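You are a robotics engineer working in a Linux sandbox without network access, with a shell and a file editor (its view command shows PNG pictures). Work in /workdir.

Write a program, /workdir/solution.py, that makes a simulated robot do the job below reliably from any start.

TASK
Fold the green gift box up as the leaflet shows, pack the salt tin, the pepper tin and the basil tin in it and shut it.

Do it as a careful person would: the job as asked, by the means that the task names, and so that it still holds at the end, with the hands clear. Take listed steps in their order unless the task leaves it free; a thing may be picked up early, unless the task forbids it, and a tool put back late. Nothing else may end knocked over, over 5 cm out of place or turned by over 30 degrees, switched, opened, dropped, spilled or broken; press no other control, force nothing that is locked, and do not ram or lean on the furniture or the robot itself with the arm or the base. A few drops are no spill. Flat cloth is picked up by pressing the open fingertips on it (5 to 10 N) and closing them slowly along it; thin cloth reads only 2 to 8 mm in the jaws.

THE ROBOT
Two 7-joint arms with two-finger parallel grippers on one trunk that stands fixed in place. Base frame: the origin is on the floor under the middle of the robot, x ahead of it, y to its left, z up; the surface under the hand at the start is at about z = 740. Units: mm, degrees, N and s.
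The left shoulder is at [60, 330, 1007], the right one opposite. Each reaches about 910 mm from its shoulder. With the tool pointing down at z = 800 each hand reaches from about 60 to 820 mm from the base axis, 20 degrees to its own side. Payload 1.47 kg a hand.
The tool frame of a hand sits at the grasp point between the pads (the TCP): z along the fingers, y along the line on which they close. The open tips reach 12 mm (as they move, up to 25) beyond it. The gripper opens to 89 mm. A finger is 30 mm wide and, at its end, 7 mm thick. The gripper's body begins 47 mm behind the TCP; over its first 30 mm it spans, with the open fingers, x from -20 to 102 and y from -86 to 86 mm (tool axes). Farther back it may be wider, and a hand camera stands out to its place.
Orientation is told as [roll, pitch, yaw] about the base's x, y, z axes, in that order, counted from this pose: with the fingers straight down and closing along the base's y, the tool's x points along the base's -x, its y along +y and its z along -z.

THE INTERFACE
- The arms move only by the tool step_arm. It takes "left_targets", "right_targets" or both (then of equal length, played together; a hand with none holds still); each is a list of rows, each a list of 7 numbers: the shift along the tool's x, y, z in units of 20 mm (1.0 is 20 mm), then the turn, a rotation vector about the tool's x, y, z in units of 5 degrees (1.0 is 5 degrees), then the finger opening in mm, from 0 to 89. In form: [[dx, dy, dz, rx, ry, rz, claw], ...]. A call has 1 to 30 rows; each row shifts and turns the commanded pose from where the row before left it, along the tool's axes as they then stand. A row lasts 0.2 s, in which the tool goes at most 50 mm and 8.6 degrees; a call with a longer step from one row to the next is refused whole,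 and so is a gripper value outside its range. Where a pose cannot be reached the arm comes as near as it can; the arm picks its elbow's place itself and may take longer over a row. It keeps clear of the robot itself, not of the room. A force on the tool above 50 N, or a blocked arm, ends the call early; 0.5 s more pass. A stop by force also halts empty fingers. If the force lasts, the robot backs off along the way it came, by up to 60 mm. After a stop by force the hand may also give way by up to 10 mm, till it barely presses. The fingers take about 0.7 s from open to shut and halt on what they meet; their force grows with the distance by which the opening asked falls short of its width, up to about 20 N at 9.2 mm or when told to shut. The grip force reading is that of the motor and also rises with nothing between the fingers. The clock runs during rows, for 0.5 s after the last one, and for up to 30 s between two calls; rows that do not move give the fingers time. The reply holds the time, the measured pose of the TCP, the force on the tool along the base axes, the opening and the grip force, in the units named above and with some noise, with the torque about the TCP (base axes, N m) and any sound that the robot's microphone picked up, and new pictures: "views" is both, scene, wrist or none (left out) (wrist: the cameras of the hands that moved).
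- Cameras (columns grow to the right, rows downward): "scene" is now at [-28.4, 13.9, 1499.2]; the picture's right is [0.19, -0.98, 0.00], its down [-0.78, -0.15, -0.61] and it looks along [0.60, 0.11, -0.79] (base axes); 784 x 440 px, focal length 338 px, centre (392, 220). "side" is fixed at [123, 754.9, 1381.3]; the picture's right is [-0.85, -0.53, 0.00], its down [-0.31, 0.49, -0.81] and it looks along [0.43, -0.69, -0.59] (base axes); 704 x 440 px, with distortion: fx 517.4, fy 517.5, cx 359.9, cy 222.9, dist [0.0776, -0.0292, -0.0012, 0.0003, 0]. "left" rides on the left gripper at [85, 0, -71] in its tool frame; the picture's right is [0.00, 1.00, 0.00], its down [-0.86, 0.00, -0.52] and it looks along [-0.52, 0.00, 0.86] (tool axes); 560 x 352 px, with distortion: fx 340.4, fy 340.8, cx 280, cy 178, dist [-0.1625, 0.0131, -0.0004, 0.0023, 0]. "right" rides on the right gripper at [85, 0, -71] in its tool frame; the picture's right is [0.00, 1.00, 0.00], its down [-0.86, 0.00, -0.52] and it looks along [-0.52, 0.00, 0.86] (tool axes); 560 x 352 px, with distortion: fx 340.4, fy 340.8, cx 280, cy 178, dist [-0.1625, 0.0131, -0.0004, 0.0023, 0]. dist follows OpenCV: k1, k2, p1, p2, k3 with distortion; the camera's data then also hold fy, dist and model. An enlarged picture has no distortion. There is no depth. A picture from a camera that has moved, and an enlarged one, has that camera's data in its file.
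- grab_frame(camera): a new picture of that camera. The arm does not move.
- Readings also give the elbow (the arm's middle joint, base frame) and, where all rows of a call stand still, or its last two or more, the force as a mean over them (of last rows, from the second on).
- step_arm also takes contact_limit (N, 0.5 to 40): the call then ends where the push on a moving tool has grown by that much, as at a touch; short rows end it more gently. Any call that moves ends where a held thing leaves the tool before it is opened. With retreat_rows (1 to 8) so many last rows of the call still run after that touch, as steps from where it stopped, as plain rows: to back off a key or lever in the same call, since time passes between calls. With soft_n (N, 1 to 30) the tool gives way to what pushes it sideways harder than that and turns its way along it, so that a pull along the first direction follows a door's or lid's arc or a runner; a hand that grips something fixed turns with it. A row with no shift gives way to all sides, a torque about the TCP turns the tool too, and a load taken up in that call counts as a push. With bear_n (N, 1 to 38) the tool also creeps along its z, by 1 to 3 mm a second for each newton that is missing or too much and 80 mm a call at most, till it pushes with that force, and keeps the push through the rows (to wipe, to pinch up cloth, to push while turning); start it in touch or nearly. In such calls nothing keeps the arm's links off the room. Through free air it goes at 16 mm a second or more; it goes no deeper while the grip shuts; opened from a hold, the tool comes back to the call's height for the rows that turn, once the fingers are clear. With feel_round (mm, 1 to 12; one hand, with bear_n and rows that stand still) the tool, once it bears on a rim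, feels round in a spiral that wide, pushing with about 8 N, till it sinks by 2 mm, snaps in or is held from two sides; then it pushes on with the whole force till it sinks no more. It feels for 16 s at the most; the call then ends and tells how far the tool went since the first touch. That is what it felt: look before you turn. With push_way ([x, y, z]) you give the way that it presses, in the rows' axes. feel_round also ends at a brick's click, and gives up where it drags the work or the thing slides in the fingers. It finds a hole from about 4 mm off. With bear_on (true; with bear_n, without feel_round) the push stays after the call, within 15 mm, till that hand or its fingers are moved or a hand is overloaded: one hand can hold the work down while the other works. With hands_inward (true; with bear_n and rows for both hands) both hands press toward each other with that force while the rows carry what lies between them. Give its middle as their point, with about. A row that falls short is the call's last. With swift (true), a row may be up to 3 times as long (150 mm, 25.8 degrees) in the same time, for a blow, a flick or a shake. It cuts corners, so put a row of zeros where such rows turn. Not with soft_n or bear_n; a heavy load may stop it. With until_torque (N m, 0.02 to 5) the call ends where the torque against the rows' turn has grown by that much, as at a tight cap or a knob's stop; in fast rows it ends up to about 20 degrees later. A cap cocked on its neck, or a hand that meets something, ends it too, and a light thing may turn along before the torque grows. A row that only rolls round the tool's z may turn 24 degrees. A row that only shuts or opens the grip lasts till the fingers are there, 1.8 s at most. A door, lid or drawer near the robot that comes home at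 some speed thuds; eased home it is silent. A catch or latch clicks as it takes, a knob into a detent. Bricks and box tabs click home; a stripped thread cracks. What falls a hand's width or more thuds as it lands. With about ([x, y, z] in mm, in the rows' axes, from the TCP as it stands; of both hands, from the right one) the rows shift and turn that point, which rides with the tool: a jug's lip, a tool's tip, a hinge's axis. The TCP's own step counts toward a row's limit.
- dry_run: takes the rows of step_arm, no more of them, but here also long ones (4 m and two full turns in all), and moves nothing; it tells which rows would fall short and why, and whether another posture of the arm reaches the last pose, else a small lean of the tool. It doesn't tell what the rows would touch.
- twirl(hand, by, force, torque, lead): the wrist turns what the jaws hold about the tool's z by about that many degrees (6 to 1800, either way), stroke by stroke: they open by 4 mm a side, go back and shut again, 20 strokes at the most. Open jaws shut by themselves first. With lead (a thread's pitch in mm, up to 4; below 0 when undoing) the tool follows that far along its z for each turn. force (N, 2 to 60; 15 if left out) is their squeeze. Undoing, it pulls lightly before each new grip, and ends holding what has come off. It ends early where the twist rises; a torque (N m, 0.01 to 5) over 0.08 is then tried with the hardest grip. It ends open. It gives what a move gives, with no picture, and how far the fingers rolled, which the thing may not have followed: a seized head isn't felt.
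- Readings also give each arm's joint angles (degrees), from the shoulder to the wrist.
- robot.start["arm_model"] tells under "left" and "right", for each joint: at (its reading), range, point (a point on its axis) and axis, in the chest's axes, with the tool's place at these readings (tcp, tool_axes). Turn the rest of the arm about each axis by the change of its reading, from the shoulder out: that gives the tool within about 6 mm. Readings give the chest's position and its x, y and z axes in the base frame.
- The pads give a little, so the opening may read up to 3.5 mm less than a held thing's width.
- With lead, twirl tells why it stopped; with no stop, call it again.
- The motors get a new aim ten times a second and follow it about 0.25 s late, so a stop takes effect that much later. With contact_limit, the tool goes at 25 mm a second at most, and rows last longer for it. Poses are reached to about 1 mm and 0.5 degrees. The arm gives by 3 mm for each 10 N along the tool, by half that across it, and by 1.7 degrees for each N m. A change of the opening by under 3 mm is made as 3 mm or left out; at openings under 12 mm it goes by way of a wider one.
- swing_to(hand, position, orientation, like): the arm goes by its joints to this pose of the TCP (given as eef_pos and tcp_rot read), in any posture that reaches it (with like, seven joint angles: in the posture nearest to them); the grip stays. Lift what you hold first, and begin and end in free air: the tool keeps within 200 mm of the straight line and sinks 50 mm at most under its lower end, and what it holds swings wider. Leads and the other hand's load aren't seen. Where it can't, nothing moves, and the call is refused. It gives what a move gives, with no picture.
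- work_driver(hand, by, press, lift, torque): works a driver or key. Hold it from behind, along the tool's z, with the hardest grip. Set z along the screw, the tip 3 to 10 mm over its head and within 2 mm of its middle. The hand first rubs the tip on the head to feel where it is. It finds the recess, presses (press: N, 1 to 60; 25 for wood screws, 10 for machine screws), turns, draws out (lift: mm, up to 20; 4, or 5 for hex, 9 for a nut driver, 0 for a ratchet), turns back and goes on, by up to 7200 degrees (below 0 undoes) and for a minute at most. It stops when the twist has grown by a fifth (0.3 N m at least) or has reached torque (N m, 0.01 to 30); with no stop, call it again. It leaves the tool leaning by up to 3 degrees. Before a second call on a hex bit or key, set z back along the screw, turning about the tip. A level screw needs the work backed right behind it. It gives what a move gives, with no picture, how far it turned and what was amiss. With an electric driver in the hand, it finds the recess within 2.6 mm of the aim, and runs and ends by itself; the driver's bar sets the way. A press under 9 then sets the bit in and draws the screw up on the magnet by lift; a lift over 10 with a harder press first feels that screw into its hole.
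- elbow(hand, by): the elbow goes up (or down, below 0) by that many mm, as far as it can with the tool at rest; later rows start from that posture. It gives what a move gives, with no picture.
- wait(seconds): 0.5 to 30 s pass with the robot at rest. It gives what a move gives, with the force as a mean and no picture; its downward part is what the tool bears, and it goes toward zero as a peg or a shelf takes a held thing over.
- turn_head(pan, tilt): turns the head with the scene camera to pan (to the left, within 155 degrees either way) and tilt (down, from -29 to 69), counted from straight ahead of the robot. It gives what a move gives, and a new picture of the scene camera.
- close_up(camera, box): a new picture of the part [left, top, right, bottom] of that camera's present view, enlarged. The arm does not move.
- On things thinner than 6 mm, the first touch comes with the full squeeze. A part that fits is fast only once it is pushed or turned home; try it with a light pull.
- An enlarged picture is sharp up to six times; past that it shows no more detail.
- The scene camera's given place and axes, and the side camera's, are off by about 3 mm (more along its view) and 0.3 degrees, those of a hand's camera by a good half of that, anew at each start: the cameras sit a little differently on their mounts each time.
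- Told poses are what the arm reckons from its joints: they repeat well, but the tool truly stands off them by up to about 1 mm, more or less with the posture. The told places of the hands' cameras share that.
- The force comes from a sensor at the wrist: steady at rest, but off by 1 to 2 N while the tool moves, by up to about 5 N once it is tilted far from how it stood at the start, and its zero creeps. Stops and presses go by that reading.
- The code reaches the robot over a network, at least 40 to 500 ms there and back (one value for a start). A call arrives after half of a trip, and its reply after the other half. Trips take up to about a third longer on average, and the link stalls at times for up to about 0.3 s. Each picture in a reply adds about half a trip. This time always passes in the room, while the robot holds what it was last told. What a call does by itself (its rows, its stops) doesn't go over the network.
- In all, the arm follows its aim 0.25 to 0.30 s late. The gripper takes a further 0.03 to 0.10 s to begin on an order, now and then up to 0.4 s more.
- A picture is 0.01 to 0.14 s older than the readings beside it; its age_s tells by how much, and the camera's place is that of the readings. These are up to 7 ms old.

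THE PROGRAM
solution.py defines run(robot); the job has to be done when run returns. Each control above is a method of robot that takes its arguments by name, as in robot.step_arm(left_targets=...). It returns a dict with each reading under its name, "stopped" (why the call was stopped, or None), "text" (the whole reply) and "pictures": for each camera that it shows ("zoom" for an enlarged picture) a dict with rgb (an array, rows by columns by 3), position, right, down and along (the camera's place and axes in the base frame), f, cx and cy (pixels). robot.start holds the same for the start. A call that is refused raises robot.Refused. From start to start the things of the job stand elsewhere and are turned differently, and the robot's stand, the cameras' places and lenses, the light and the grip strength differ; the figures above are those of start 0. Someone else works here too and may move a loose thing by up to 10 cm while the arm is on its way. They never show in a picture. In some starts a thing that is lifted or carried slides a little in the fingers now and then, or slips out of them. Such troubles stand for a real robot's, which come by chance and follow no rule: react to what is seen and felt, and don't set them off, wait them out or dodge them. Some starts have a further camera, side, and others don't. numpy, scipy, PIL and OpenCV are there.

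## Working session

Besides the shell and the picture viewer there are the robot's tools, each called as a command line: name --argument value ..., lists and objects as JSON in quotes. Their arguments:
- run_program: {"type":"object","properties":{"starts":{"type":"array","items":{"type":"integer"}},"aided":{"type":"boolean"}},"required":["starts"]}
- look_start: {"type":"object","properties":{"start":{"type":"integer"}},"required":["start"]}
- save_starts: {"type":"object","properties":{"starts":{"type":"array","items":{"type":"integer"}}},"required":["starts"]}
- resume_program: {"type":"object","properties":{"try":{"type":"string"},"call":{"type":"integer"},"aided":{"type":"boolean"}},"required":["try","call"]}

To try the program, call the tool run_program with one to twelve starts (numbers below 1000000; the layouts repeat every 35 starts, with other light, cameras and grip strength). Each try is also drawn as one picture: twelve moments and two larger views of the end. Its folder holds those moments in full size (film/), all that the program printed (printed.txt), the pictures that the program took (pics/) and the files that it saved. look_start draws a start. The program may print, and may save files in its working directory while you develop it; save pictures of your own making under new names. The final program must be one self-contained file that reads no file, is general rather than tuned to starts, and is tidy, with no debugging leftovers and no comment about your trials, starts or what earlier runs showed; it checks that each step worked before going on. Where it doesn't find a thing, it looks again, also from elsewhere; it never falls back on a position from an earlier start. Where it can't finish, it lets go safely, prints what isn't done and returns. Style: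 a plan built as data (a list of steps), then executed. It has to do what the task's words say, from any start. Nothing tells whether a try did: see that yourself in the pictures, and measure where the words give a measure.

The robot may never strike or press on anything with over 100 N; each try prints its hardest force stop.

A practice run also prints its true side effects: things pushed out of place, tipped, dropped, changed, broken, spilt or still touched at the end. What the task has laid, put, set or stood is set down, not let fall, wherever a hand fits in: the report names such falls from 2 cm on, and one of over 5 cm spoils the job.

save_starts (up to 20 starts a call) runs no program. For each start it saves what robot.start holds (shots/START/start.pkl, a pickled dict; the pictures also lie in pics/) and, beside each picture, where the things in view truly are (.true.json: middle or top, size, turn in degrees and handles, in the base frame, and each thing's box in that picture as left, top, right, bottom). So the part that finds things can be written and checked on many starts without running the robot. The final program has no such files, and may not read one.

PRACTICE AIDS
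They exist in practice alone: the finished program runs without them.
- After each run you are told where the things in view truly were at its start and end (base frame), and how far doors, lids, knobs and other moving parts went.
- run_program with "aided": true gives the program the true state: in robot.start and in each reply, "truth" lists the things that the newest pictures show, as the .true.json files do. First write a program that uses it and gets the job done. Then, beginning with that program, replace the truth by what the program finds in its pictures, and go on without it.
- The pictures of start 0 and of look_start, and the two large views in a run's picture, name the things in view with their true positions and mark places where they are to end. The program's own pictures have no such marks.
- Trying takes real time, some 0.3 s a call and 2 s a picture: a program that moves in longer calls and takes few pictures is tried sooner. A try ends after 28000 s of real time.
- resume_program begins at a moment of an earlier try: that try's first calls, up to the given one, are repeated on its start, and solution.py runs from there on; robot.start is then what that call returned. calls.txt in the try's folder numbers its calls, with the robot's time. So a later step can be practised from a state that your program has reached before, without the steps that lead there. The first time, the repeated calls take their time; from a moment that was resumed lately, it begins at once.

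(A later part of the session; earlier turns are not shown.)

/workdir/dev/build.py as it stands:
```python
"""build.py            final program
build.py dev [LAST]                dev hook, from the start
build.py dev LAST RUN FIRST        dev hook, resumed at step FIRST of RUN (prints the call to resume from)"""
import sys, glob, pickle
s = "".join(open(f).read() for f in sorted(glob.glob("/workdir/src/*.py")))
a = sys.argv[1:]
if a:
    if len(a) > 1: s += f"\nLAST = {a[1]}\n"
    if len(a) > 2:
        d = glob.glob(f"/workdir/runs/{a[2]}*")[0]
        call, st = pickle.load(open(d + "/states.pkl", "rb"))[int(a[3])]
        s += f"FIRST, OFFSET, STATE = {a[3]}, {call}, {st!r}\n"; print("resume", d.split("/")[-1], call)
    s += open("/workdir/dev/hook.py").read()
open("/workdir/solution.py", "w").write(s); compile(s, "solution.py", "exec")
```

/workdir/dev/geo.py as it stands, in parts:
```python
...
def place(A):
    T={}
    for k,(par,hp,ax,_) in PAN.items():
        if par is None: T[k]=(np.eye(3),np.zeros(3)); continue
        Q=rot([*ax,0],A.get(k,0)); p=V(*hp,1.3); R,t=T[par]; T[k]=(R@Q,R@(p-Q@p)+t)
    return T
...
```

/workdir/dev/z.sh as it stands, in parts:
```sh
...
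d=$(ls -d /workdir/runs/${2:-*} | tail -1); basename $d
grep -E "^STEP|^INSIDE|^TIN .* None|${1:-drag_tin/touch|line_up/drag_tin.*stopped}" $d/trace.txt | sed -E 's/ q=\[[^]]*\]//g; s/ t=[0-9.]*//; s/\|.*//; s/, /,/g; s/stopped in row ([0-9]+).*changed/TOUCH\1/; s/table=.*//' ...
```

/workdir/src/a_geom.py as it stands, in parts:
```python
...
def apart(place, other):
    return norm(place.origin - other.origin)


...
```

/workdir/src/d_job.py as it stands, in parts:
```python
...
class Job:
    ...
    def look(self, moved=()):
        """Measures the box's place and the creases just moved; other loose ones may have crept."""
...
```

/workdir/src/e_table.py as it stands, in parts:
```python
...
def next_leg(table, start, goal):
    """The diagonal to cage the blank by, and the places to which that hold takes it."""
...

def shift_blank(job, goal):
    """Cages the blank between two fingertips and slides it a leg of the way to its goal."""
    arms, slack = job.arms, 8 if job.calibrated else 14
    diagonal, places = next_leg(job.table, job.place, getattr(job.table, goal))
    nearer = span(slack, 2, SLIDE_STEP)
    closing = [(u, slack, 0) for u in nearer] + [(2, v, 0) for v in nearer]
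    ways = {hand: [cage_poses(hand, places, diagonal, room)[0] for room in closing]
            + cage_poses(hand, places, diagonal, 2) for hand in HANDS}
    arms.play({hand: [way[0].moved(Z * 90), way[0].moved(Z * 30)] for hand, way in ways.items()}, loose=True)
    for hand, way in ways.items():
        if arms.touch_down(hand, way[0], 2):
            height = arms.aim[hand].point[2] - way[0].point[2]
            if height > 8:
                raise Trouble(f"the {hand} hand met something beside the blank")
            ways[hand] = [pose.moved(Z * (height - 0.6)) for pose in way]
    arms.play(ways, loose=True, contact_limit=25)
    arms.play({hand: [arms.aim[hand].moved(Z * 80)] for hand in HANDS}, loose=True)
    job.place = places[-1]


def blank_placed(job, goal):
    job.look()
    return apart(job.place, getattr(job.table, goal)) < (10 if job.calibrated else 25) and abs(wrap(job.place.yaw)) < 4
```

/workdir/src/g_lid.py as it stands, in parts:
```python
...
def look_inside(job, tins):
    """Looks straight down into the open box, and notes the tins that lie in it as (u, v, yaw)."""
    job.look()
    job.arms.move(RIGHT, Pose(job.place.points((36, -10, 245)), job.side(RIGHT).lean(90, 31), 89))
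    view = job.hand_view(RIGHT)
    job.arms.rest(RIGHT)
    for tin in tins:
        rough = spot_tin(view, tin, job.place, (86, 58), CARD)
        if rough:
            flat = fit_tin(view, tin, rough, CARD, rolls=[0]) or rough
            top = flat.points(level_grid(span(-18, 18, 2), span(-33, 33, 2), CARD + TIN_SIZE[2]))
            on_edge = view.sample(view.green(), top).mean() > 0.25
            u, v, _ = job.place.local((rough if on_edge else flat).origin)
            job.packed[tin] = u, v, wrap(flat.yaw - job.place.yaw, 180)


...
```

```bash
cd /workdir; grep -vE "rest|close_up|grab_frame|dry_run|/wait|approach" runs/102_start22/trace.txt | sed -E 's/ q=\[[^]]*\]//g; s/ t=[0-9.]*//; s/stopped in row ([0-9]+) \([a-z]* hand\): /STOP\1 /; s/, /,/g; s/\|.*@/@/; s/LID=.*s \[/[/' | cut -c1-140 | awk '/^TRIAL/{print; f=0; next} /^RECOVER|^GAP/{f=1} f' | head -120
```

```text
GAP 40.1
TRIAL salt 193 -15 0
RECOVER
  [396] sightings/other_views L p=[330,60,1040] F=[1,1,0] g=88.3  @525,-58,14
  [401] sightings/other_views R p=[331,-62,1040] F=[0,0,0] g=88.8  @525,-58,14
LOOK [405] [526.4,-61.4,14.0] err=[1.4,-3.4,0.0] [-265.9,58.0,-14,90,20.0] [290.8,-32.3,2] [239.0,144.5,82]
TIN salt [516.3,213.5,181.0] err=[-0.7,-0.5,1.0] S 90
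TIN salt [518.4,213.1,180.0] err=[1.4,-0.9,0.0] S 90
  [413] take/slide_on L p=[518,213,790] F=[0,0,0] g=37.7  @525,-58,14
  [414] slide_on/grip L p=[518,213,790] F=[0,0,0] g=18.0  @525,-58,14
  [416] park_tin/lift_tin L p=[519,213,826] F=[1,0,0] g=18.0  @525,-58,14
  [417] fetch_tin/park_tin L p=[521,233,819] F=[0,0,0] g=18.0  @525,-58,14
  [418] park_tin/set_down L p=[522,234,804] F=[0,0,0] g=18.0  @525,-58,14
  [419] set_down/touch_down L p=[522,233,784] F=[1,1,0] g=18.0 STOP8 the force on the tool changed  @525,-58,14
  [420] set_down/grip L p=[522,233,784] F=[0,1,0] g=37.9  @525,-58,14
  [421] park_tin/set_down L p=[521,218,804] F=[1,1,0] g=37.9  @525,-58,14
  [422] park_tin/lift L p=[522,218,860] F=[1,1,0] g=37.9  @525,-58,14
TIN salt [520.9,249.7,-1.0] err=[0.9,-0.3,0.0] F 0
  [431] take/slide_on L p=[516,251,769] F=[0,0,0] g=60.0  @525,-58,14
  [432] slide_on/grip L p=[516,251,769] F=[0,1,0] g=40.1  @525,-58,14
  [434] fetch_tin/lift_tin L p=[515,251,805] F=[0,0,0] g=40.1  @525,-58,14
GOT
TRIAL salt 145 20 20
RECOVER
LOOK [477] [526.1,-62.3,14.3] err=[0.1,-2.3,0.3] [-143.6,19.3,6,90,20.0] [288.6,-32.8,2] [236.9,144.0,82]
TIN salt [509.0,82.4,200.0] err=[-1.0,-1.6,0.0] S 90
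TIN salt [509.1,83.6,200.0] err=[-0.9,-0.4,0.0] S 90
  [485] take/slide_on L p=[509,84,790] F=[0,1,0] g=37.9  @527,-63,14
  [486] slide_on/grip L p=[509,84,790] F=[0,1,0] g=18.0  @527,-63,14
  [488] park_tin/lift_tin L p=[509,84,825] F=[0,0,0] g=18.0  @527,-63,14
  [489] fetch_tin/park_tin L p=[492,224,819] F=[0,0,0] g=18.0  @527,-63,14
  [490] park_tin/set_down L p=[492,223,804] F=[0,1,0] g=18.0  @527,-63,14
  [491] set_down/touch_down L p=[492,223,786] F=[1,1,0] g=18.0 STOP8 the force on the tool changed  @527,-63,14
  [492] set_down/grip L p=[492,223,785] F=[1,1,0] g=37.9  @527,-63,14
  [493] park_tin/set_down L p=[492,207,804] F=[0,1,0] g=37.9  @527,-63,14
  [494] park_tin/lift L p=[492,208,860] F=[0,1,0] g=37.9  @527,-63,14
TIN salt [493.4,241.6,0.0] err=[0.4,-0.4,0.0] F 0
  [503] take/slide_on L p=[488,243,769] F=[0,1,0] g=60.0  @527,-63,14
  [504] slide_on/grip L p=[488,242,769] F=[1,0,0] g=28.1  @527,-63,14
TROUBLE the left hand has no proper hold
  [506] trial/let_go L p=[470,242,853] F=[0,1,0] g=28.1  @527,-63,14
LOOK [510] [526.4,-65.0,14.4] err=[-0.6,-2.0,0.4] [-381.8,64.3,-14] [285.5,-33.0,2] [233.7,143.7,82]
TIN salt [496.1,321.6,1.0] err=[-0.9,-1.4,1.0] F 0
TIN salt [497.0,321.6,-1.0] err=[-0.0,-1.4,-1.0] F 0
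  [520] take/slide_on L p=[492,322,769] F=[0,0,0] g=60.0  @527,-63,14
  [521] slide_on/grip L p=[492,322,769] F=[0,1,1] g=40.1  @527,-63,14
  [523] fetch_tin/lift_tin L p=[491,322,804] F=[0,1,-1] g=40.1  @527,-63,14
GOT
TRIAL salt 190 20 85
RECOVER
LOOK [566] [526.4,-64.8,14.3] err=[-0.6,-1.8,0.3] [-188.2,18.1,71,90,20.0] [285.5,-33.0,2] [233.7,143.7,82]
TIN salt [497.7,122.6,266.0] err=[-1.3,-1.4,1.0] S 90
TIN salt [497.6,124.2,265.0] err=[-1.4,0.2,0.0] S 90
  [574] take/slide_on L p=[498,124,790] F=[1,0,0] g=37.9  @527,-63,14
  [575] slide_on/grip L p=[498,124,790] F=[1,0,1] g=18.0  @527,-63,14
  [577] park_tin/lift_tin L p=[498,124,825] F=[0,1,0] g=18.0  @527,-63,14
  [578] fetch_tin/park_tin L p=[492,224,819] F=[0,1,-1] g=18.0  @527,-63,14
  [579] park_tin/set_down L p=[492,224,804] F=[1,1,0] g=18.0  @527,-63,14
  [580] set_down/touch_down L p=[492,224,784] F=[1,1,0] g=18.0 STOP8 the force on the tool changed  @527,-63,14
  [581] set_down/grip L p=[492,224,784] F=[1,0,0] g=37.9  @527,-63,14
  [582] park_tin/set_down L p=[492,208,803] F=[0,1,0] g=37.9  @527,-63,14
  [583] park_tin/lift L p=[492,208,860] F=[0,1,0] g=37.9  @527,-63,14
TIN salt [493.3,239.6,0.0] err=[1.3,-0.4,1.0] F 0
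  [592] take/slide_on L p=[488,240,769] F=[0,1,0] g=60.0  @527,-63,14
  [593] slide_on/grip L p=[488,240,769] F=[0,0,0] g=40.1  @527,-63,14
  [595] fetch_tin/lift_tin L p=[488,239,805] F=[1,0,0] g=40.1  @527,-63,14
GOT
TRIAL salt 120 0 0
RECOVER
LOOK [638] [526.8,-67.3,14.6] err=[-0.2,-2.3,0.6] [-120.8,-0.8,-14,90,20.0] [283.5,-32.6,2] [231.8,144.2,82]
TIN salt [497.7,49.3,0.0] err=[0.7,-2.7,0.0] S 90
  [643] drag_tin/lower_onto L p=[498,83,874] F=[1,0,0] g=0.0  @527,-65,14
  [644] drag_tin/lower_onto L p=[498,58,812] F=[1,0,0] g=0.0  @527,-65,14
  [645] lower_onto/touch_down L p=[497,59,804] F=[1,1,1] g=0.0 STOP8 the force on the tool changed  @527,-65,14
  [646] drag_tin/press L p=[497,58,804] F=[0,2,5] g=0.0  @527,-65,14
  [647] park_tin/drag_tin L p=[495,205,764] F=[0,-2,5] g=0.0  @527,-65,14
  [648] park_tin/drag_tin L p=[492,239,774] F=[1,0,0] g=0.0  @527,-65,14
  [649] park_tin/drag_tin L p=[491,238,794] F=[1,0,0] g=0.0  @527,-65,14
  [650] park_tin/drag_tin L p=[491,272,878] F=[0,0,0] g=0.0  @527,-65,14
TROUBLE the salt tin is not where it was
  [657] trial/let_go L p=[448,229,951] F=[1,1,0] g=60.0  @527,-65,14
LOOK [661] [527.0,-67.6,14.6] err=[0.0,-2.5,0.6] [-140.2,4.0,-14,180,9.0] [283.5,-32.6,2] [231.8,144.2,82]
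TIN salt [497.7,70.2,1.0] err=[0.7,-1.8,1.0] F 180
  [666] drag_tin/lower_onto L p=[498,104,852] F=[0,1,1] g=0.0  @527,-65,14
  [667] drag_tin/lower_onto L p=[498,79,791] F=[1,1,0] g=0.0  @527,-65,14
  [668] lower_onto/touch_down L p=[498,79,782] F=[1,0,1] g=0.0 STOP9 the force on the tool changed  @527,-65,14
  [669] drag_tin/press L p=[498,79,782] F=[0,1,5] g=0.0  @527,-65,14
  [670] park_tin/drag_tin L p=[493,228,782] F=[1,0,5] g=0.0  @527,-65,14
  [671] park_tin/drag_tin L p=[492,238,782] F=[1,0,4] g=0.0  @527,-65,14
  [672] park_tin/drag_tin L p=[492,238,800] F=[0,0,0] g=0.0  @527,-65,14
  [673] park_tin/drag_tin L p=[491,271,884] F=[0,0,1] g=0.0  @527,-65,14
TIN salt [492.5,229.8,0.0] err=[1.5,-1.2,0.0] F 180
  [682] take/slide_on L p=[487,230,768] F=[0,0,1] g=60.0  @527,-65,14
  [683] slide_on/grip L p=[487,230,768] F=[0,0,1] g=40.1  @527,-65,14
  [685] fetch_tin/lift_tin L p=[487,230,804] F=[0,0,-1] g=40.1  @527,-65,14
GOT
```

```bash
cd /workdir; python3 - <<'EOF'
def sub(p, a, b):
    s=open(p).read(); assert s.count(a)==1, (p, a, s.count(a)); open(p,'w').write(s.replace(a,b))
sub('src/g_lid.py','rolls=[0]','rolls=(0, 180)')
sub('src/e_table.py','''def shift_blank(job, goal):
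    """Cages the blank between two fingertips and slides it a leg of the way to its goal."""
    arms, slack = job.arms, 8 if job.calibrated else 14
    diagonal, places = next_leg(job.table, job.place, getattr(job.table, goal))
''','''def shift_blank(job, name):
    """Cages the blank between two fingertips and slides it a leg of the way to a named place.

    A short way is overshot, because the cage's play takes up most of it.
    """
    arms, slack, goal = job.arms, 8 if job.calibrated else 14, getattr(job.table, name)
    if apart(job.place, goal) < 18:
        goal = goal._replace(x=goal.x + (goal.x - job.place.x) / 2, y=goal.y + (goal.y - job.place.y) / 2)
    diagonal, places = next_leg(job.table, job.place, goal)
''')
sub('src/e_table.py','''def blank_placed(job, goal):
    job.look()
    return apart(job.place, getattr(job.table, goal))''','''def blank_placed(job, name):
    job.look()
    return apart(job.place, getattr(job.table, name))''')
EOF
dev/st.sh 101_start101 6 1,30 170 | grep -v "rest\|approach"; dev/legs.sh 101
```

```text
== 101_start101
STEP 6 fold the back wall up (call 102) table=[439.1,339.0,-449.0]
  [105] take/slide_on L p=[470,8,798] F=[0,0,0] g=40.0  | fr=87 lfe=-14 rfe=-14 @528,-28,4^1/0
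  [106] slide_on/grip L p=[470,7,799] F=[0,0,0] g=2.9  | fr=87 lfe=-14 rfe=-14 @529,-28,4^1/0
  [107] slide_on/wait L p=[470,7,799] F=[0,0,0] g=2.9 R p=[440,-340,1020] F=[0,0,0] g=0.0  | fr=87 lfe=-14 rfe=-14 @529,-28,4^1/0
  [108] lift_back/hold_front L p=[485,10,799] F=[0,0,0] g=2.9  | fr=90 lfe=-14 rfe=-14 @539,-28,0^1/0
  [111] fold_back/lift_back R p=[712,-187,898] F=[0,1,0] g=60.1  | fr=90 lfe=-14 rfe=-14 @539,-28,0^1/0
  [112] fold_back/lift_back L p=[486,50,838] F=[0,0,0] g=0.0 STOP7 the held thing left the tool;  | fr=87 lfe=-14 rfe=-14 @538,-14,-2^1/0
  [113] fold_back/lift_back L p=[485,50,838] F=[0,0,0] g=0.0  | fr=87 lfe=-14 rfe=-14 @538,-14,-2^1/0
  [114] let_go L p=[485,89,913] F=[0,-1,-1] g=0.0  | fr=87 lfe=-14 @538,-14,-2^1/0
  [115] let_go R p=[712,-262,939] F=[0,0,0] g=60.1  | fr=87 lfe=-14 rfe=-14 @538,-14,-2^1/0
  [122] close_up
LOOK [122] [539.4,-14.3,-1.7] err=[1.4,-0.3,0.3] fr=87/87 ba=0/0? LID=-0/0? 0.7s
  [125] take/slide_on L p=[483,26,798] F=[0,0,0] g=40.0  | fr=87 lfe=-14 rfe=-14 @538,-14,-2^1/0
  [126] slide_on/grip L p=[483,26,799] F=[0,0,0] g=2.9  | fr=87 lfe=-14 rfe=-14 @539,-14,-2^1/0
  [127] slide_on/wait L p=[483,26,799] F=[0,0,0] g=2.9 R p=[440,-340,1020] F=[0,0,0] g=60.1  | fr=87 lfe=-14 rfe=-14 @539,-14,-2^1/0
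  [128] lift_back/hold_front L p=[485,10,798] F=[0,0,0] g=2.9  | fr=90 lfe=-14 rfe=-14 @539,-28,0^1/0
101_start101:  | S2 [523.9,-32.5,2.0] | S4 [527.2,-27.3,2.8]
101_start22:  | S2 [539.6,34.8,-2.8] | S4 [523.2,20.6,-2.3]
101_start27:  | S2 [570.6,-109.5,87.2] [535.4,-46.9,3.7] | S4 [522.7,-52.1,2.4]
101_start31:  | S2 [559.8,-18.2,2.3] | S4 [522.1,-26.7,2.8]
101_start92:  | S2 [532.8,20.8,-2.3] | S4 [522.4,22.4,-2.8]
101_start97:  | S2 [563.4,-110.1,86.8] [532.5,-49.6,0.1] | S4 [525.4,-50.5,2.4]
```

```bash
cd /workdir; python3 dev/build.py dev; cp -r src /tmp/src_103
```

```text
(no output)
```

run_program --starts '[55,56,57,58,59,60,61,62,63,64,65,66]' --aided true

```text
start 55: the program ran to its end; ended at 1087 s after 564 calls; force stops 0; side effects: none; picture: runs/103_start55/film.png
truly, at the start (base frame, mm): green gift box middle [497.0, 79.0, 741.0], turned -116.0 degrees; salt tin middle [430.0, 366.0, 749.0], turned -143.0 degrees; green gift box inside top [500.0, 78.0, 743.0], turned -116.0 degrees; pepper tin middle [521.0, -264.0, 749.0], turned 69.0 degrees; basil tin middle [615.0, -200.0, 749.0], turned -142.0 degrees; green gift box right inner wall middle [414.0, -91.0, 741.0], turned to 0.0 degrees (shut 90.0, open 0.0); green gift box right wall top middle [429.0, -60.0, 741.0], turned to 0.0 degrees (shut 90.0, open 0.0); green gift box right outer wall middle [444.0, -29.0, 741.0], turned to -0.0 degrees (shut 90.0, open 0.0); green gift box left front ear middle [469.0, 214.0, 741.0], turned to -0.0 degrees (shut 90.0, open 0.0); green gift box right back ear middle [525.0, -55.0, 741.0], turned to 0.0 degrees (shut 90.0, open 0.0); green gift box front wall middle [420.0, 117.0, 741.0], turned to 0.0 degrees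 (shut 90.0, open 0.0); green gift box right lid wing middle [605.0, -85.0, 741.0], turned to 0.0 degrees (shut 90.0, open 0.0); green gift box right front ear middle [374.0, 18.0, 741.0], turned to -0.0 degrees (shut 90.0, open 0.0); green gift box left outer wall middle [549.0, 187.0, 741.0], turned to -0.0 degrees (shut 90.0, open 0.0); green gift box left wall top middle [564.0, 219.0, 741.0], turned to 0.0 degrees (shut 90.0, open 0.0); green gift box left inner wall middle [579.0, 249.0, 741.0], turned to 0.0 degrees (shut 90.0, open 0.0)
truly, at the end (base frame, mm): green gift box middle [474.0, 23.0, 741.0], turned -91.0 degrees; salt tin middle [481.0, 65.0, 752.0], turned 178.0 degrees; green gift box inside top [478.0, 23.0, 743.0], turned -91.0 degrees; pepper tin middle [479.0, -21.0, 752.0], turned 179.0 degrees; basil tin middle [477.0, 23.0, 752.0], turned -1.0 degrees; green gift box left wall top middle [476.0, 108.0, 804.0], turned to 90.6 degrees (shut 90.0, open 0.0); green gift box left outer wall middle [476.0, 111.0, 773.0], turned to 89.6 degrees (shut 90.0, open 0.0); green gift box left front ear middle [445.0, 109.0, 772.0], turned to 89.5 degrees (shut 90.0, open 0.0); green gift box left lid wing middle [477.0, 100.0, 779.0], turned to 89.0 degrees (shut 90.0, open 0.0); green gift box left inner wall middle [476.0, 104.0, 773.0], turned to 88.7 degrees (shut 90.0, open 0.0); green gift box left back ear middle [505.0, 107.0, 771.0], turned to 89.5 degrees (shut 90.0, open 0.0); green gift box right wall top middle [472.0, -62.0, 805.0], turned to 90.1 degrees (shut 90.0, open 0.0); green gift box right outer wall middle [472.0, -66.0, 773.0], turned to 89.6 degrees (shut 90.0, open 0.0); green gift box right front ear middle [442.0,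 -62.0, 772.0], turned to 89.5 degrees (shut 90.0, open 0.0); green gift box right lid wing middle [474.0, -54.0, 779.0], turned to 89.4 degrees (shut 90.0, open 0.0); green gift box right inner wall middle [472.0, -58.0, 774.0], turned to 89.3 degrees (shut 90.0, open 0.0)
truly, parts that move: green gift box right inner wall turns from 90 (shut) to 0 (open) degrees: 0 at the start, 0 to 118.3 on the way, 89.3 at the end; green gift box right wall top turns from 90 (shut) to 0 (open) degrees: 0 at the start, -0.1 to 91.3 on the way, 90.1 at the end; green gift box right outer wall turns from 90 (shut) to 0 (open) degrees: -0 at the start, -0 to 90.4 on the way, 89.6 at the end; green gift box left front ear turns from 90 (shut) to 0 (open) degrees: -0 at the start, -30.5 to 145.4 on the way, 89.5 at the end; green gift box right back ear turns from 90 (shut) to 0 (open) degrees: 0 at the start, -0.6 to 153.9 on the way, 89.5 at the end; green gift box front wall turns from 90 (shut) to 0 (open) degrees: 0 at the start, 0 to 147.7 on the way, 89.3 at the end; green gift box right lid wing turns from 90 (shut) to 0 (open) degrees: 0 at the start, -3.5 to 150.9 on the way, 89.4 at the end; green gift box right front ear turns from 90 (shut) to 0 (open) degrees: -0 at the start, -30.5 to 147.9 on the way, 89.5 at the end
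ok 564

start 56: the program ran to its end; ended at 1190 s after 582 calls; force stops 0; side effects: none; picture: runs/103_start56/film.png
truly, at the start (base frame, mm): green gift box middle [472.0, 36.0, 741.0], turned -112.0 degrees; salt tin middle [401.0, 325.0, 749.0], turned -78.0 degrees; green gift box inside top [476.0, 34.0, 743.0], turned -112.0 degrees; pepper tin middle [450.0, -251.0, 749.0], turned -119.0 degrees; basil tin middle [365.0, -290.0, 749.0], turned -93.0 degrees; green gift box right inner wall middle [401.0, -140.0, 741.0], turned to 0.0 degrees (shut 90.0, open 0.0); green gift box right back ear middle [509.0, -97.0, 741.0], turned to 0.0 degrees (shut 90.0, open 0.0); green gift box right wall top middle [414.0, -108.0, 741.0], turned to 0.0 degrees (shut 90.0, open 0.0); green gift box right lid wing middle [592.0, -121.0, 741.0], turned to 0.0 degrees (shut 90.0, open 0.0); green gift box right outer wall middle [427.0, -76.0, 741.0], turned to -0.0 degrees (shut 90.0, open 0.0); green gift box left front ear middle [435.0, 168.0, 741.0], turned to -0.0 degrees (shut 90.0, open 0.0); green gift box left outer wall middle [517.0, 147.0, 741.0], turned to -0.0 degrees (shut 90.0, open 0.0); green gift box left wall top middle [531.0, 179.0, 741.0], turned to 0.0 degrees (shut 90.0, open 0.0); green gift box front wall middle [393.0, 68.0, 741.0], turned to 0.0 degrees (shut 90.0, open 0.0); green gift box left inner wall middle [543.0, 211.0, 741.0], turned to 0.0 degrees (shut 90.0, open 0.0); green gift box right front ear middle [353.0, -34.0, 741.0], turned to -0.0 degrees (shut 90.0, open 0.0)
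truly, at the end (base frame, mm): green gift box middle [472.0, 0.0, 741.0], turned -91.0 degrees; salt tin middle [480.0, 41.0, 752.0], turned 177.0 degrees; green gift box inside top [476.0, 0.0, 743.0], turned -91.0 degrees; pepper tin middle [478.0, -43.0, 752.0], turned -2.0 degrees; basil tin middle [478.0, -1.0, 752.0], turned -2.0 degrees; green gift box right wall top middle [471.0, -85.0, 805.0], turned to 90.0 degrees (shut 90.0, open 0.0); green gift box left wall top middle [474.0, 85.0, 804.0], turned to 93.0 degrees (shut 90.0, open 0.0); green gift box right outer wall middle [471.0, -88.0, 773.0], turned to 89.6 degrees (shut 90.0, open 0.0); green gift box left outer wall middle [474.0, 89.0, 773.0], turned to 89.6 degrees (shut 90.0, open 0.0); green gift box left front ear middle [444.0, 86.0, 772.0], turned to 89.5 degrees (shut 90.0, open 0.0); green gift box right front ear middle [440.0, -84.0, 772.0], turned to 89.5 degrees (shut 90.0, open 0.0); green gift box left lid wing middle [475.0, 77.0, 779.0], turned to 89.4 degrees (shut 90.0, open 0.0); green gift box right inner wall middle [471.0, -81.0, 774.0], turned to 89.4 degrees (shut 90.0, open 0.0); green gift box right lid wing middle [472.0, -75.0, 779.0], turned to 93.6 degrees (shut 90.0, open 0.0); green gift box left inner wall middle [474.0, 81.0, 773.0], turned to 86.4 degrees (shut 90.0, open 0.0); green gift box right back ear middle [500.0, -86.0, 771.0], turned to 89.5 degrees (shut 90.0, open 0.0)
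truly, parts that move: green gift box right inner wall turns from 90 (shut) to 0 (open) degrees: 0 at the start, 0 to 119.5 on the way, 89.4 at the end; green gift box right back ear turns from 90 (shut) to 0 (open) degrees: 0 at the start, -0.4 to 152.1 on the way, 89.5 at the end; green gift box right wall top turns from 90 (shut) to 0 (open) degrees: 0 at the start, 0 to 91.4 on the way, 90 at the end; green gift box right lid wing turns from 90 (shut) to 0 (open) degrees: 0 at the start, -1.1 to 156.9 on the way, 93.6 at the end; green gift box right outer wall turns from 90 (shut) to 0 (open) degrees: -0 at the start, -0 to 90.4 on the way, 89.6 at the end; green gift box left front ear turns from 90 (shut) to 0 (open) degrees: -0 at the start, -27.9 to 145.6 on the way, 89.5 at the end; green gift box left outer wall turns from 90 (shut) to 0 (open) degrees: -0 at the start, -0 to 90.4 on the way, 89.6 at the end; green gift box left wall top turns from 90 (shut) to 0 (open) degrees: 0 at the start, 0 to 94.1 on the way, 93 at the end
Trouble in 'move tins out of the way': the right hand has no proper hold
ok 582

start 57: the program ran to its end; ended at 1139 s after 550 calls; force stops 0; side effects: none; picture: runs/103_start57/film.png
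truly, at the start (base frame, mm): green gift box middle [534.0, 22.0, 741.0], turned -95.0 degrees; salt tin middle [755.0, 361.0, 749.0], turned 77.0 degrees; green gift box inside top [538.0, 21.0, 743.0], turned -95.0 degrees; pepper tin middle [564.0, -348.0, 749.0], turned 16.0 degrees; basil tin middle [723.0, -255.0, 749.0], turned -84.0 degrees; green gift box left front ear middle [460.0, 137.0, 741.0], turned to -0.0 degrees (shut 90.0, open 0.0); green gift box left outer wall middle [545.0, 141.0, 741.0], turned to -0.0 degrees (shut 90.0, open 0.0); green gift box left wall top middle [548.0, 176.0, 741.0], turned to 0.0 degrees (shut 90.0, open 0.0); green gift box left inner wall middle [551.0, 210.0, 741.0], turned to 0.0 degrees (shut 90.0, open 0.0); green gift box front wall middle [449.0, 29.0, 741.0], turned to -0.0 degrees (shut 90.0, open 0.0); green gift box right front ear middle [441.0, -79.0, 741.0], turned to -0.0 degrees (shut 90.0, open 0.0); green gift box right inner wall middle [517.0, -167.0, 741.0], turned to 0.0 degrees (shut 90.0, open 0.0); green gift box right wall top middle [520.0, -133.0, 741.0], turned to 0.0 degrees (shut 90.0, open 0.0); green gift box right outer wall middle [524.0, -98.0, 741.0], turned to -0.0 degrees (shut 90.0, open 0.0); green gift box left back ear middle [627.0, 123.0, 741.0], turned to 0.0 degrees (shut 90.0, open 0.0); green gift box right back ear middle [608.0, -94.0, 741.0], turned to 0.0 degrees (shut 90.0, open 0.0)
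truly, at the end (base frame, mm): green gift box middle [535.0, 24.0, 741.0], turned -91.0 degrees; salt tin middle [545.0, 68.0, 752.0], turned -2.0 degrees; green gift box inside top [539.0, 24.0, 743.0], turned -91.0 degrees; pepper tin middle [543.0, -16.0, 752.0], turned 0.0 degrees; basil tin middle [540.0, 26.0, 752.0], turned -1.0 degrees; green gift box left wall top middle [537.0, 109.0, 804.0], turned to 92.9 degrees (shut 90.0, open 0.0); green gift box left front ear middle [506.0, 110.0, 772.0], turned to 89.5 degrees (shut 90.0, open 0.0); green gift box left outer wall middle [537.0, 112.0, 773.0], turned to 89.6 degrees (shut 90.0, open 0.0); green gift box left lid wing middle [538.0, 101.0, 779.0], turned to 89.6 degrees (shut 90.0, open 0.0); green gift box left inner wall middle [537.0, 105.0, 773.0], turned to 86.4 degrees (shut 90.0, open 0.0); green gift box left back ear middle [566.0, 108.0, 771.0], turned to 89.5 degrees (shut 90.0, open 0.0); green gift box right wall top middle [533.0, -61.0, 804.0], turned to 92.8 degrees (shut 90.0, open 0.0); green gift box right front ear middle [502.0, -60.0, 772.0], turned to 89.5 degrees (shut 90.0, open 0.0); green gift box right outer wall middle [533.0, -65.0, 773.0], turned to 89.6 degrees (shut 90.0, open 0.0); green gift box right lid wing middle [534.0, -53.0, 779.0], turned to 89.3 degrees (shut 90.0, open 0.0); green gift box right inner wall middle [533.0, -58.0, 773.0], turned to 86.5 degrees (shut 90.0, open 0.0)
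truly, parts that move: green gift box left front ear turns from 90 (shut) to 0 (open) degrees: -0 at the start, -27.9 to 145.3 on the way, 89.5 at the end; green gift box left outer wall turns from 90 (shut) to 0 (open) degrees: -0 at the start, -0 to 90.4 on the way, 89.6 at the end; green gift box left wall top turns from 90 (shut) to 0 (open) degrees: 0 at the start, 0 to 94.1 on the way, 92.9 at the end; green gift box left inner wall turns from 90 (shut) to 0 (open) degrees: 0 at the start, 0 to 110.6 on the way, 86.4 at the end; green gift box front wall turns from 90 (shut) to 0 (open) degrees: -0 at the start, -0 to 146.6 on the way, 89.2 at the end; green gift box right front ear turns from 90 (shut) to 0 (open) degrees: -0 at the start, -27.9 to 147.5 on the way, 89.5 at the end; green gift box right inner wall turns from 90 (shut) to 0 (open) degrees: 0 at the start, 0 to 116.9 on the way, 86.5 at the end; green gift box right wall top turns from 90 (shut) to 0 (open) degrees: 0 at the start, 0 to 94 on the way, 92.8 at the end
ok 550

start 58: the program ran to its end; ended at 1231 s after 578 calls; force stops 0; side effects: none; picture: runs/103_start58/film.png
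truly, at the start (base frame, mm): green gift box middle [528.0, 122.0, 741.0], turned -80.0 degrees; salt tin middle [465.0, 384.0, 749.0], turned -82.0 degrees; green gift box inside top [532.0, 123.0, 743.0], turned -80.0 degrees; pepper tin middle [426.0, -200.0, 749.0], turned 65.0 degrees; basil tin middle [675.0, -173.0, 749.0], turned 37.0 degrees; green gift box right front ear middle [464.0, 0.0, 741.0], turned to -0.0 degrees (shut 90.0, open 0.0); green gift box right inner wall middle [561.0, -64.0, 741.0], turned to 0.0 degrees (shut 90.0, open 0.0); green gift box left front ear middle [426.0, 215.0, 741.0], turned to -0.0 degrees (shut 90.0, open 0.0); green gift box right wall top middle [555.0, -31.0, 741.0], turned to 0.0 degrees (shut 90.0, open 0.0); green gift box right outer wall middle [549.0, 4.0, 741.0], turned to -0.0 degrees (shut 90.0, open 0.0); green gift box left outer wall middle [507.0, 240.0, 741.0], turned to -0.0 degrees (shut 90.0, open 0.0); green gift box left wall top middle [501.0, 274.0, 741.0], turned to 0.0 degrees (shut 90.0, open 0.0); green gift box front wall middle [444.0, 107.0, 741.0], turned to 0.0 degrees (shut 90.0, open 0.0); green gift box left inner wall middle [495.0, 308.0, 741.0], turned to 0.0 degrees (shut 90.0, open 0.0); green gift box left back ear middle [592.0, 244.0, 741.0], turned to 0.0 degrees (shut 90.0, open 0.0); green gift box right back ear middle [629.0, 29.0, 741.0], turned to 0.0 degrees (shut 90.0, open 0.0)
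truly, at the end (base frame, mm): green gift box middle [478.0, 43.0, 741.0], turned -90.0 degrees; salt tin middle [489.0, 87.0, 752.0], turned 178.0 degrees; green gift box inside top [482.0, 43.0, 743.0], turned -90.0 degrees; pepper tin middle [491.0, 2.0, 752.0], turned -178.0 degrees; basil tin middle [481.0, 43.0, 752.0], turned -179.0 degrees; green gift box left wall top middle [478.0, 128.0, 804.0], turned to 93.5 degrees (shut 90.0, open 0.0); green gift box left outer wall middle [478.0, 131.0, 773.0], turned to 89.6 degrees (shut 90.0, open 0.0); green gift box left front ear middle [448.0, 128.0, 772.0], turned to 89.5 degrees (shut 90.0, open 0.0); green gift box left lid wing middle [480.0, 120.0, 779.0], turned to 89.0 degrees (shut 90.0, open 0.0); green gift box left inner wall middle [478.0, 124.0, 773.0], turned to 85.9 degrees (shut 90.0, open 0.0); green gift box left back ear middle [508.0, 128.0, 771.0], turned to 89.5 degrees (shut 90.0, open 0.0); green gift box right wall top middle [478.0, -43.0, 805.0], turned to 89.7 degrees (shut 90.0, open 0.0); green gift box lid middle [479.0, 43.0, 802.0], turned to 91.5 degrees (shut 90.0, open 0.0); green gift box right outer wall middle [478.0, -46.0, 773.0], turned to 89.6 degrees (shut 90.0, open 0.0); green gift box front wall middle [424.0, 43.0, 773.0], turned to 89.3 degrees (shut 90.0, open 0.0); green gift box tuck flap middle [427.0, 43.0, 772.0], turned to 88.1 degrees (shut 90.0, open 0.0)
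truly, parts that move: green gift box right front ear turns from 90 (shut) to 0 (open) degrees: -0 at the start, -29.3 to 143.1 on the way, 89.5 at the end; green gift box right inner wall turns from 90 (shut) to 0 (open) degrees: 0 at the start, 0 to 118.5 on the way, 89.6 at the end; green gift box left front ear turns from 90 (shut) to 0 (open) degrees: -0 at the start, -29.3 to 148.4 on the way, 89.5 at the end; green gift box right wall top turns from 90 (shut) to 0 (open) degrees: 0 at the start, 0 to 90.7 on the way, 89.7 at the end; green gift box right outer wall turns from 90 (shut) to 0 (open) degrees: -0 at the start, -0 to 90.4 on the way, 89.6 at the end; green gift box left outer wall turns from 90 (shut) to 0 (open) degrees: -0 at the start, -0 to 90.4 on the way, 89.6 at the end; green gift box left wall top turns from 90 (shut) to 0 (open) degrees: 0 at the start, 0 to 94.6 on the way, 93.5 at the end; green gift box front wall turns from 90 (shut) to 0 (open) degrees: 0 at the start, 0 to 147.4 on the way, 89.3 at the end
ok 578

start 59: the program ran to its end; ended at 1146 s after 587 calls; force stops 0; side effects: none; picture: runs/103_start59/film.png
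truly, at the start (base frame, mm): green gift box middle [535.0, -22.0, 741.0], turned -42.0 degrees; salt tin middle [500.0, 304.0, 749.0], turned 4.0 degrees; green gift box inside top [537.0, -19.0, 743.0], turned -42.0 degrees; pepper tin middle [402.0, -178.0, 749.0], turned -86.0 degrees; basil tin middle [585.0, -271.0, 749.0], turned -33.0 degrees; green gift box front wall middle [478.0, -85.0, 741.0], turned to 0.0 degrees (shut 90.0, open 0.0); green gift box left inner wall middle [393.0, 104.0, 741.0], turned to 0.0 degrees (shut 90.0, open 0.0); green gift box left wall top middle [419.0, 81.0, 741.0], turned to 0.0 degrees (shut 90.0, open 0.0); green gift box right front ear middle [560.0, -157.0, 741.0], turned to -0.0 degrees (shut 90.0, open 0.0); green gift box left back ear middle [509.0, 113.0, 741.0], turned to 0.0 degrees (shut 90.0, open 0.0); green gift box left outer wall middle [445.0, 58.0, 741.0], turned to -0.0 degrees (shut 90.0, open 0.0); green gift box left lid wing middle [572.0, 172.0, 741.0], turned to 0.0 degrees (shut 90.0, open 0.0); green gift box left front ear middle [397.0, -12.0, 741.0], turned to -0.0 degrees (shut 90.0, open 0.0); green gift box right outer wall middle [624.0, -101.0, 741.0], turned to -0.0 degrees (shut 90.0, open 0.0); green gift box right wall top middle [651.0, -124.0, 741.0], turned to 0.0 degrees (shut 90.0, open 0.0); green gift box back wall middle [591.0, 42.0, 741.0], turned to -0.0 degrees (shut 90.0, open 0.0)
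truly, at the end (base frame, mm): green gift box middle [472.0, -1.0, 741.0], turned -91.0 degrees; salt tin middle [477.0, 41.0, 752.0], turned -3.0 degrees; green gift box inside top [476.0, -1.0, 743.0], turned -91.0 degrees; pepper tin middle [476.0, -43.0, 752.0], turned 0.0 degrees; green gift box right wall top middle [470.0, -86.0, 805.0], turned to 89.1 degrees (shut 90.0, open 0.0); green gift box left wall top middle [473.0, 84.0, 804.0], turned to 92.3 degrees (shut 90.0, open 0.0); green gift box right outer wall middle [470.0, -89.0, 773.0], turned to 89.6 degrees (shut 90.0, open 0.0); green gift box left outer wall middle [473.0, 88.0, 773.0], turned to 89.6 degrees (shut 90.0, open 0.0); green gift box right front ear middle [440.0, -85.0, 772.0], turned to 89.5 degrees (shut 90.0, open 0.0); green gift box left front ear middle [443.0, 85.0, 772.0], turned to 89.5 degrees (shut 90.0, open 0.0); green gift box right lid wing middle [472.0, -78.0, 779.0], turned to 89.8 degrees (shut 90.0, open 0.0); green gift box right inner wall middle [470.0, -82.0, 774.0], turned to 90.2 degrees (shut 90.0, open 0.0); green gift box left lid wing middle [474.0, 77.0, 779.0], turned to 89.0 degrees (shut 90.0, open 0.0); green gift box right back ear middle [500.0, -86.0, 771.0], turned to 89.5 degrees (shut 90.0, open 0.0); green gift box left inner wall middle [473.0, 81.0, 773.0], turned to 87.1 degrees (shut 90.0, open 0.0); green gift box left back ear middle [503.0, 84.0, 771.0], turned to 89.5 degrees (shut 90.0, open 0.0)
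truly, parts that move: green gift box front wall turns from 90 (shut) to 0 (open) degrees: 0 at the start, 0 to 150.3 on the way, 89.3 at the end; green gift box left inner wall turns from 90 (shut) to 0 (open) degrees: 0 at the start, 0 to 119.2 on the way, 87.1 at the end; green gift box left wall top turns from 90 (shut) to 0 (open) degrees: 0 at the start, 0 to 93.4 on the way, 92.3 at the end; green gift box right front ear turns from 90 (shut) to 0 (open) degrees: -0 at the start, -42 to 146.8 on the way, 89.5 at the end; green gift box left back ear turns from 90 (shut) to 0 (open) degrees: 0 at the start, -1.3 to 150 on the way, 89.5 at the end; green gift box left outer wall turns from 90 (shut) to 0 (open) degrees: -0 at the start, -0 to 90.4 on the way, 89.6 at the end; green gift box left lid wing turns from 90 (shut) to 0 (open) degrees: 0 at the start, 0 to 150.2 on the way, 89 at the end; green gift box left front ear turns from 90 (shut) to 0 (open) degrees: -0 at the start, -42 to 144.8 on the way, 89.5 at the end
ok 587

start 60: the program ran to its end; ended at 1181 s after 568 calls; force stops 0; side effects: none; picture: runs/103_start60/film.png
truly, at the start (base frame, mm): green gift box middle [557.0, 23.0, 741.0], turned 65.0 degrees; salt tin middle [455.0, 337.0, 749.0], turned 89.0 degrees; green gift box inside top [553.0, 24.0, 743.0], turned 65.0 degrees; pepper tin middle [556.0, -241.0, 749.0], turned 144.0 degrees; basil tin middle [660.0, -246.0, 749.0], turned -29.0 degrees; green gift box left inner wall middle [477.0, -149.0, 741.0], turned to 0.0 degrees (shut 90.0, open 0.0); green gift box left wall top middle [491.0, -118.0, 741.0], turned to 0.0 degrees (shut 90.0, open 0.0); green gift box right lid wing middle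 [445.0, 185.0, 741.0], turned to 0.0 degrees (shut 90.0, open 0.0); green gift box left outer wall middle [506.0, -86.0, 741.0], turned to -0.0 degrees (shut 90.0, open 0.0); green gift box left back ear middle [435.0, -40.0, 741.0], turned to 0.0 degrees (shut 90.0, open 0.0); green gift box lid middle [403.0, 94.0, 741.0], turned to -0.0 degrees (shut 90.0, open 0.0); green gift box right back ear middle [526.0, 157.0, 741.0], turned to 0.0 degrees (shut 90.0, open 0.0); green gift box tuck flap middle [330.0, 128.0, 741.0], turned to -0.0 degrees (shut 90.0, open 0.0); green gift box back wall middle [479.0, 59.0, 741.0], turned to -0.0 degrees (shut 90.0, open 0.0); green gift box left front ear middle [587.0, -112.0, 741.0], turned to -0.0 degrees (shut 90.0, open 0.0); green gift box left lid wing middle [361.0, 3.0, 741.0], turned to 0.0 degrees (shut 90.0, open 0.0)
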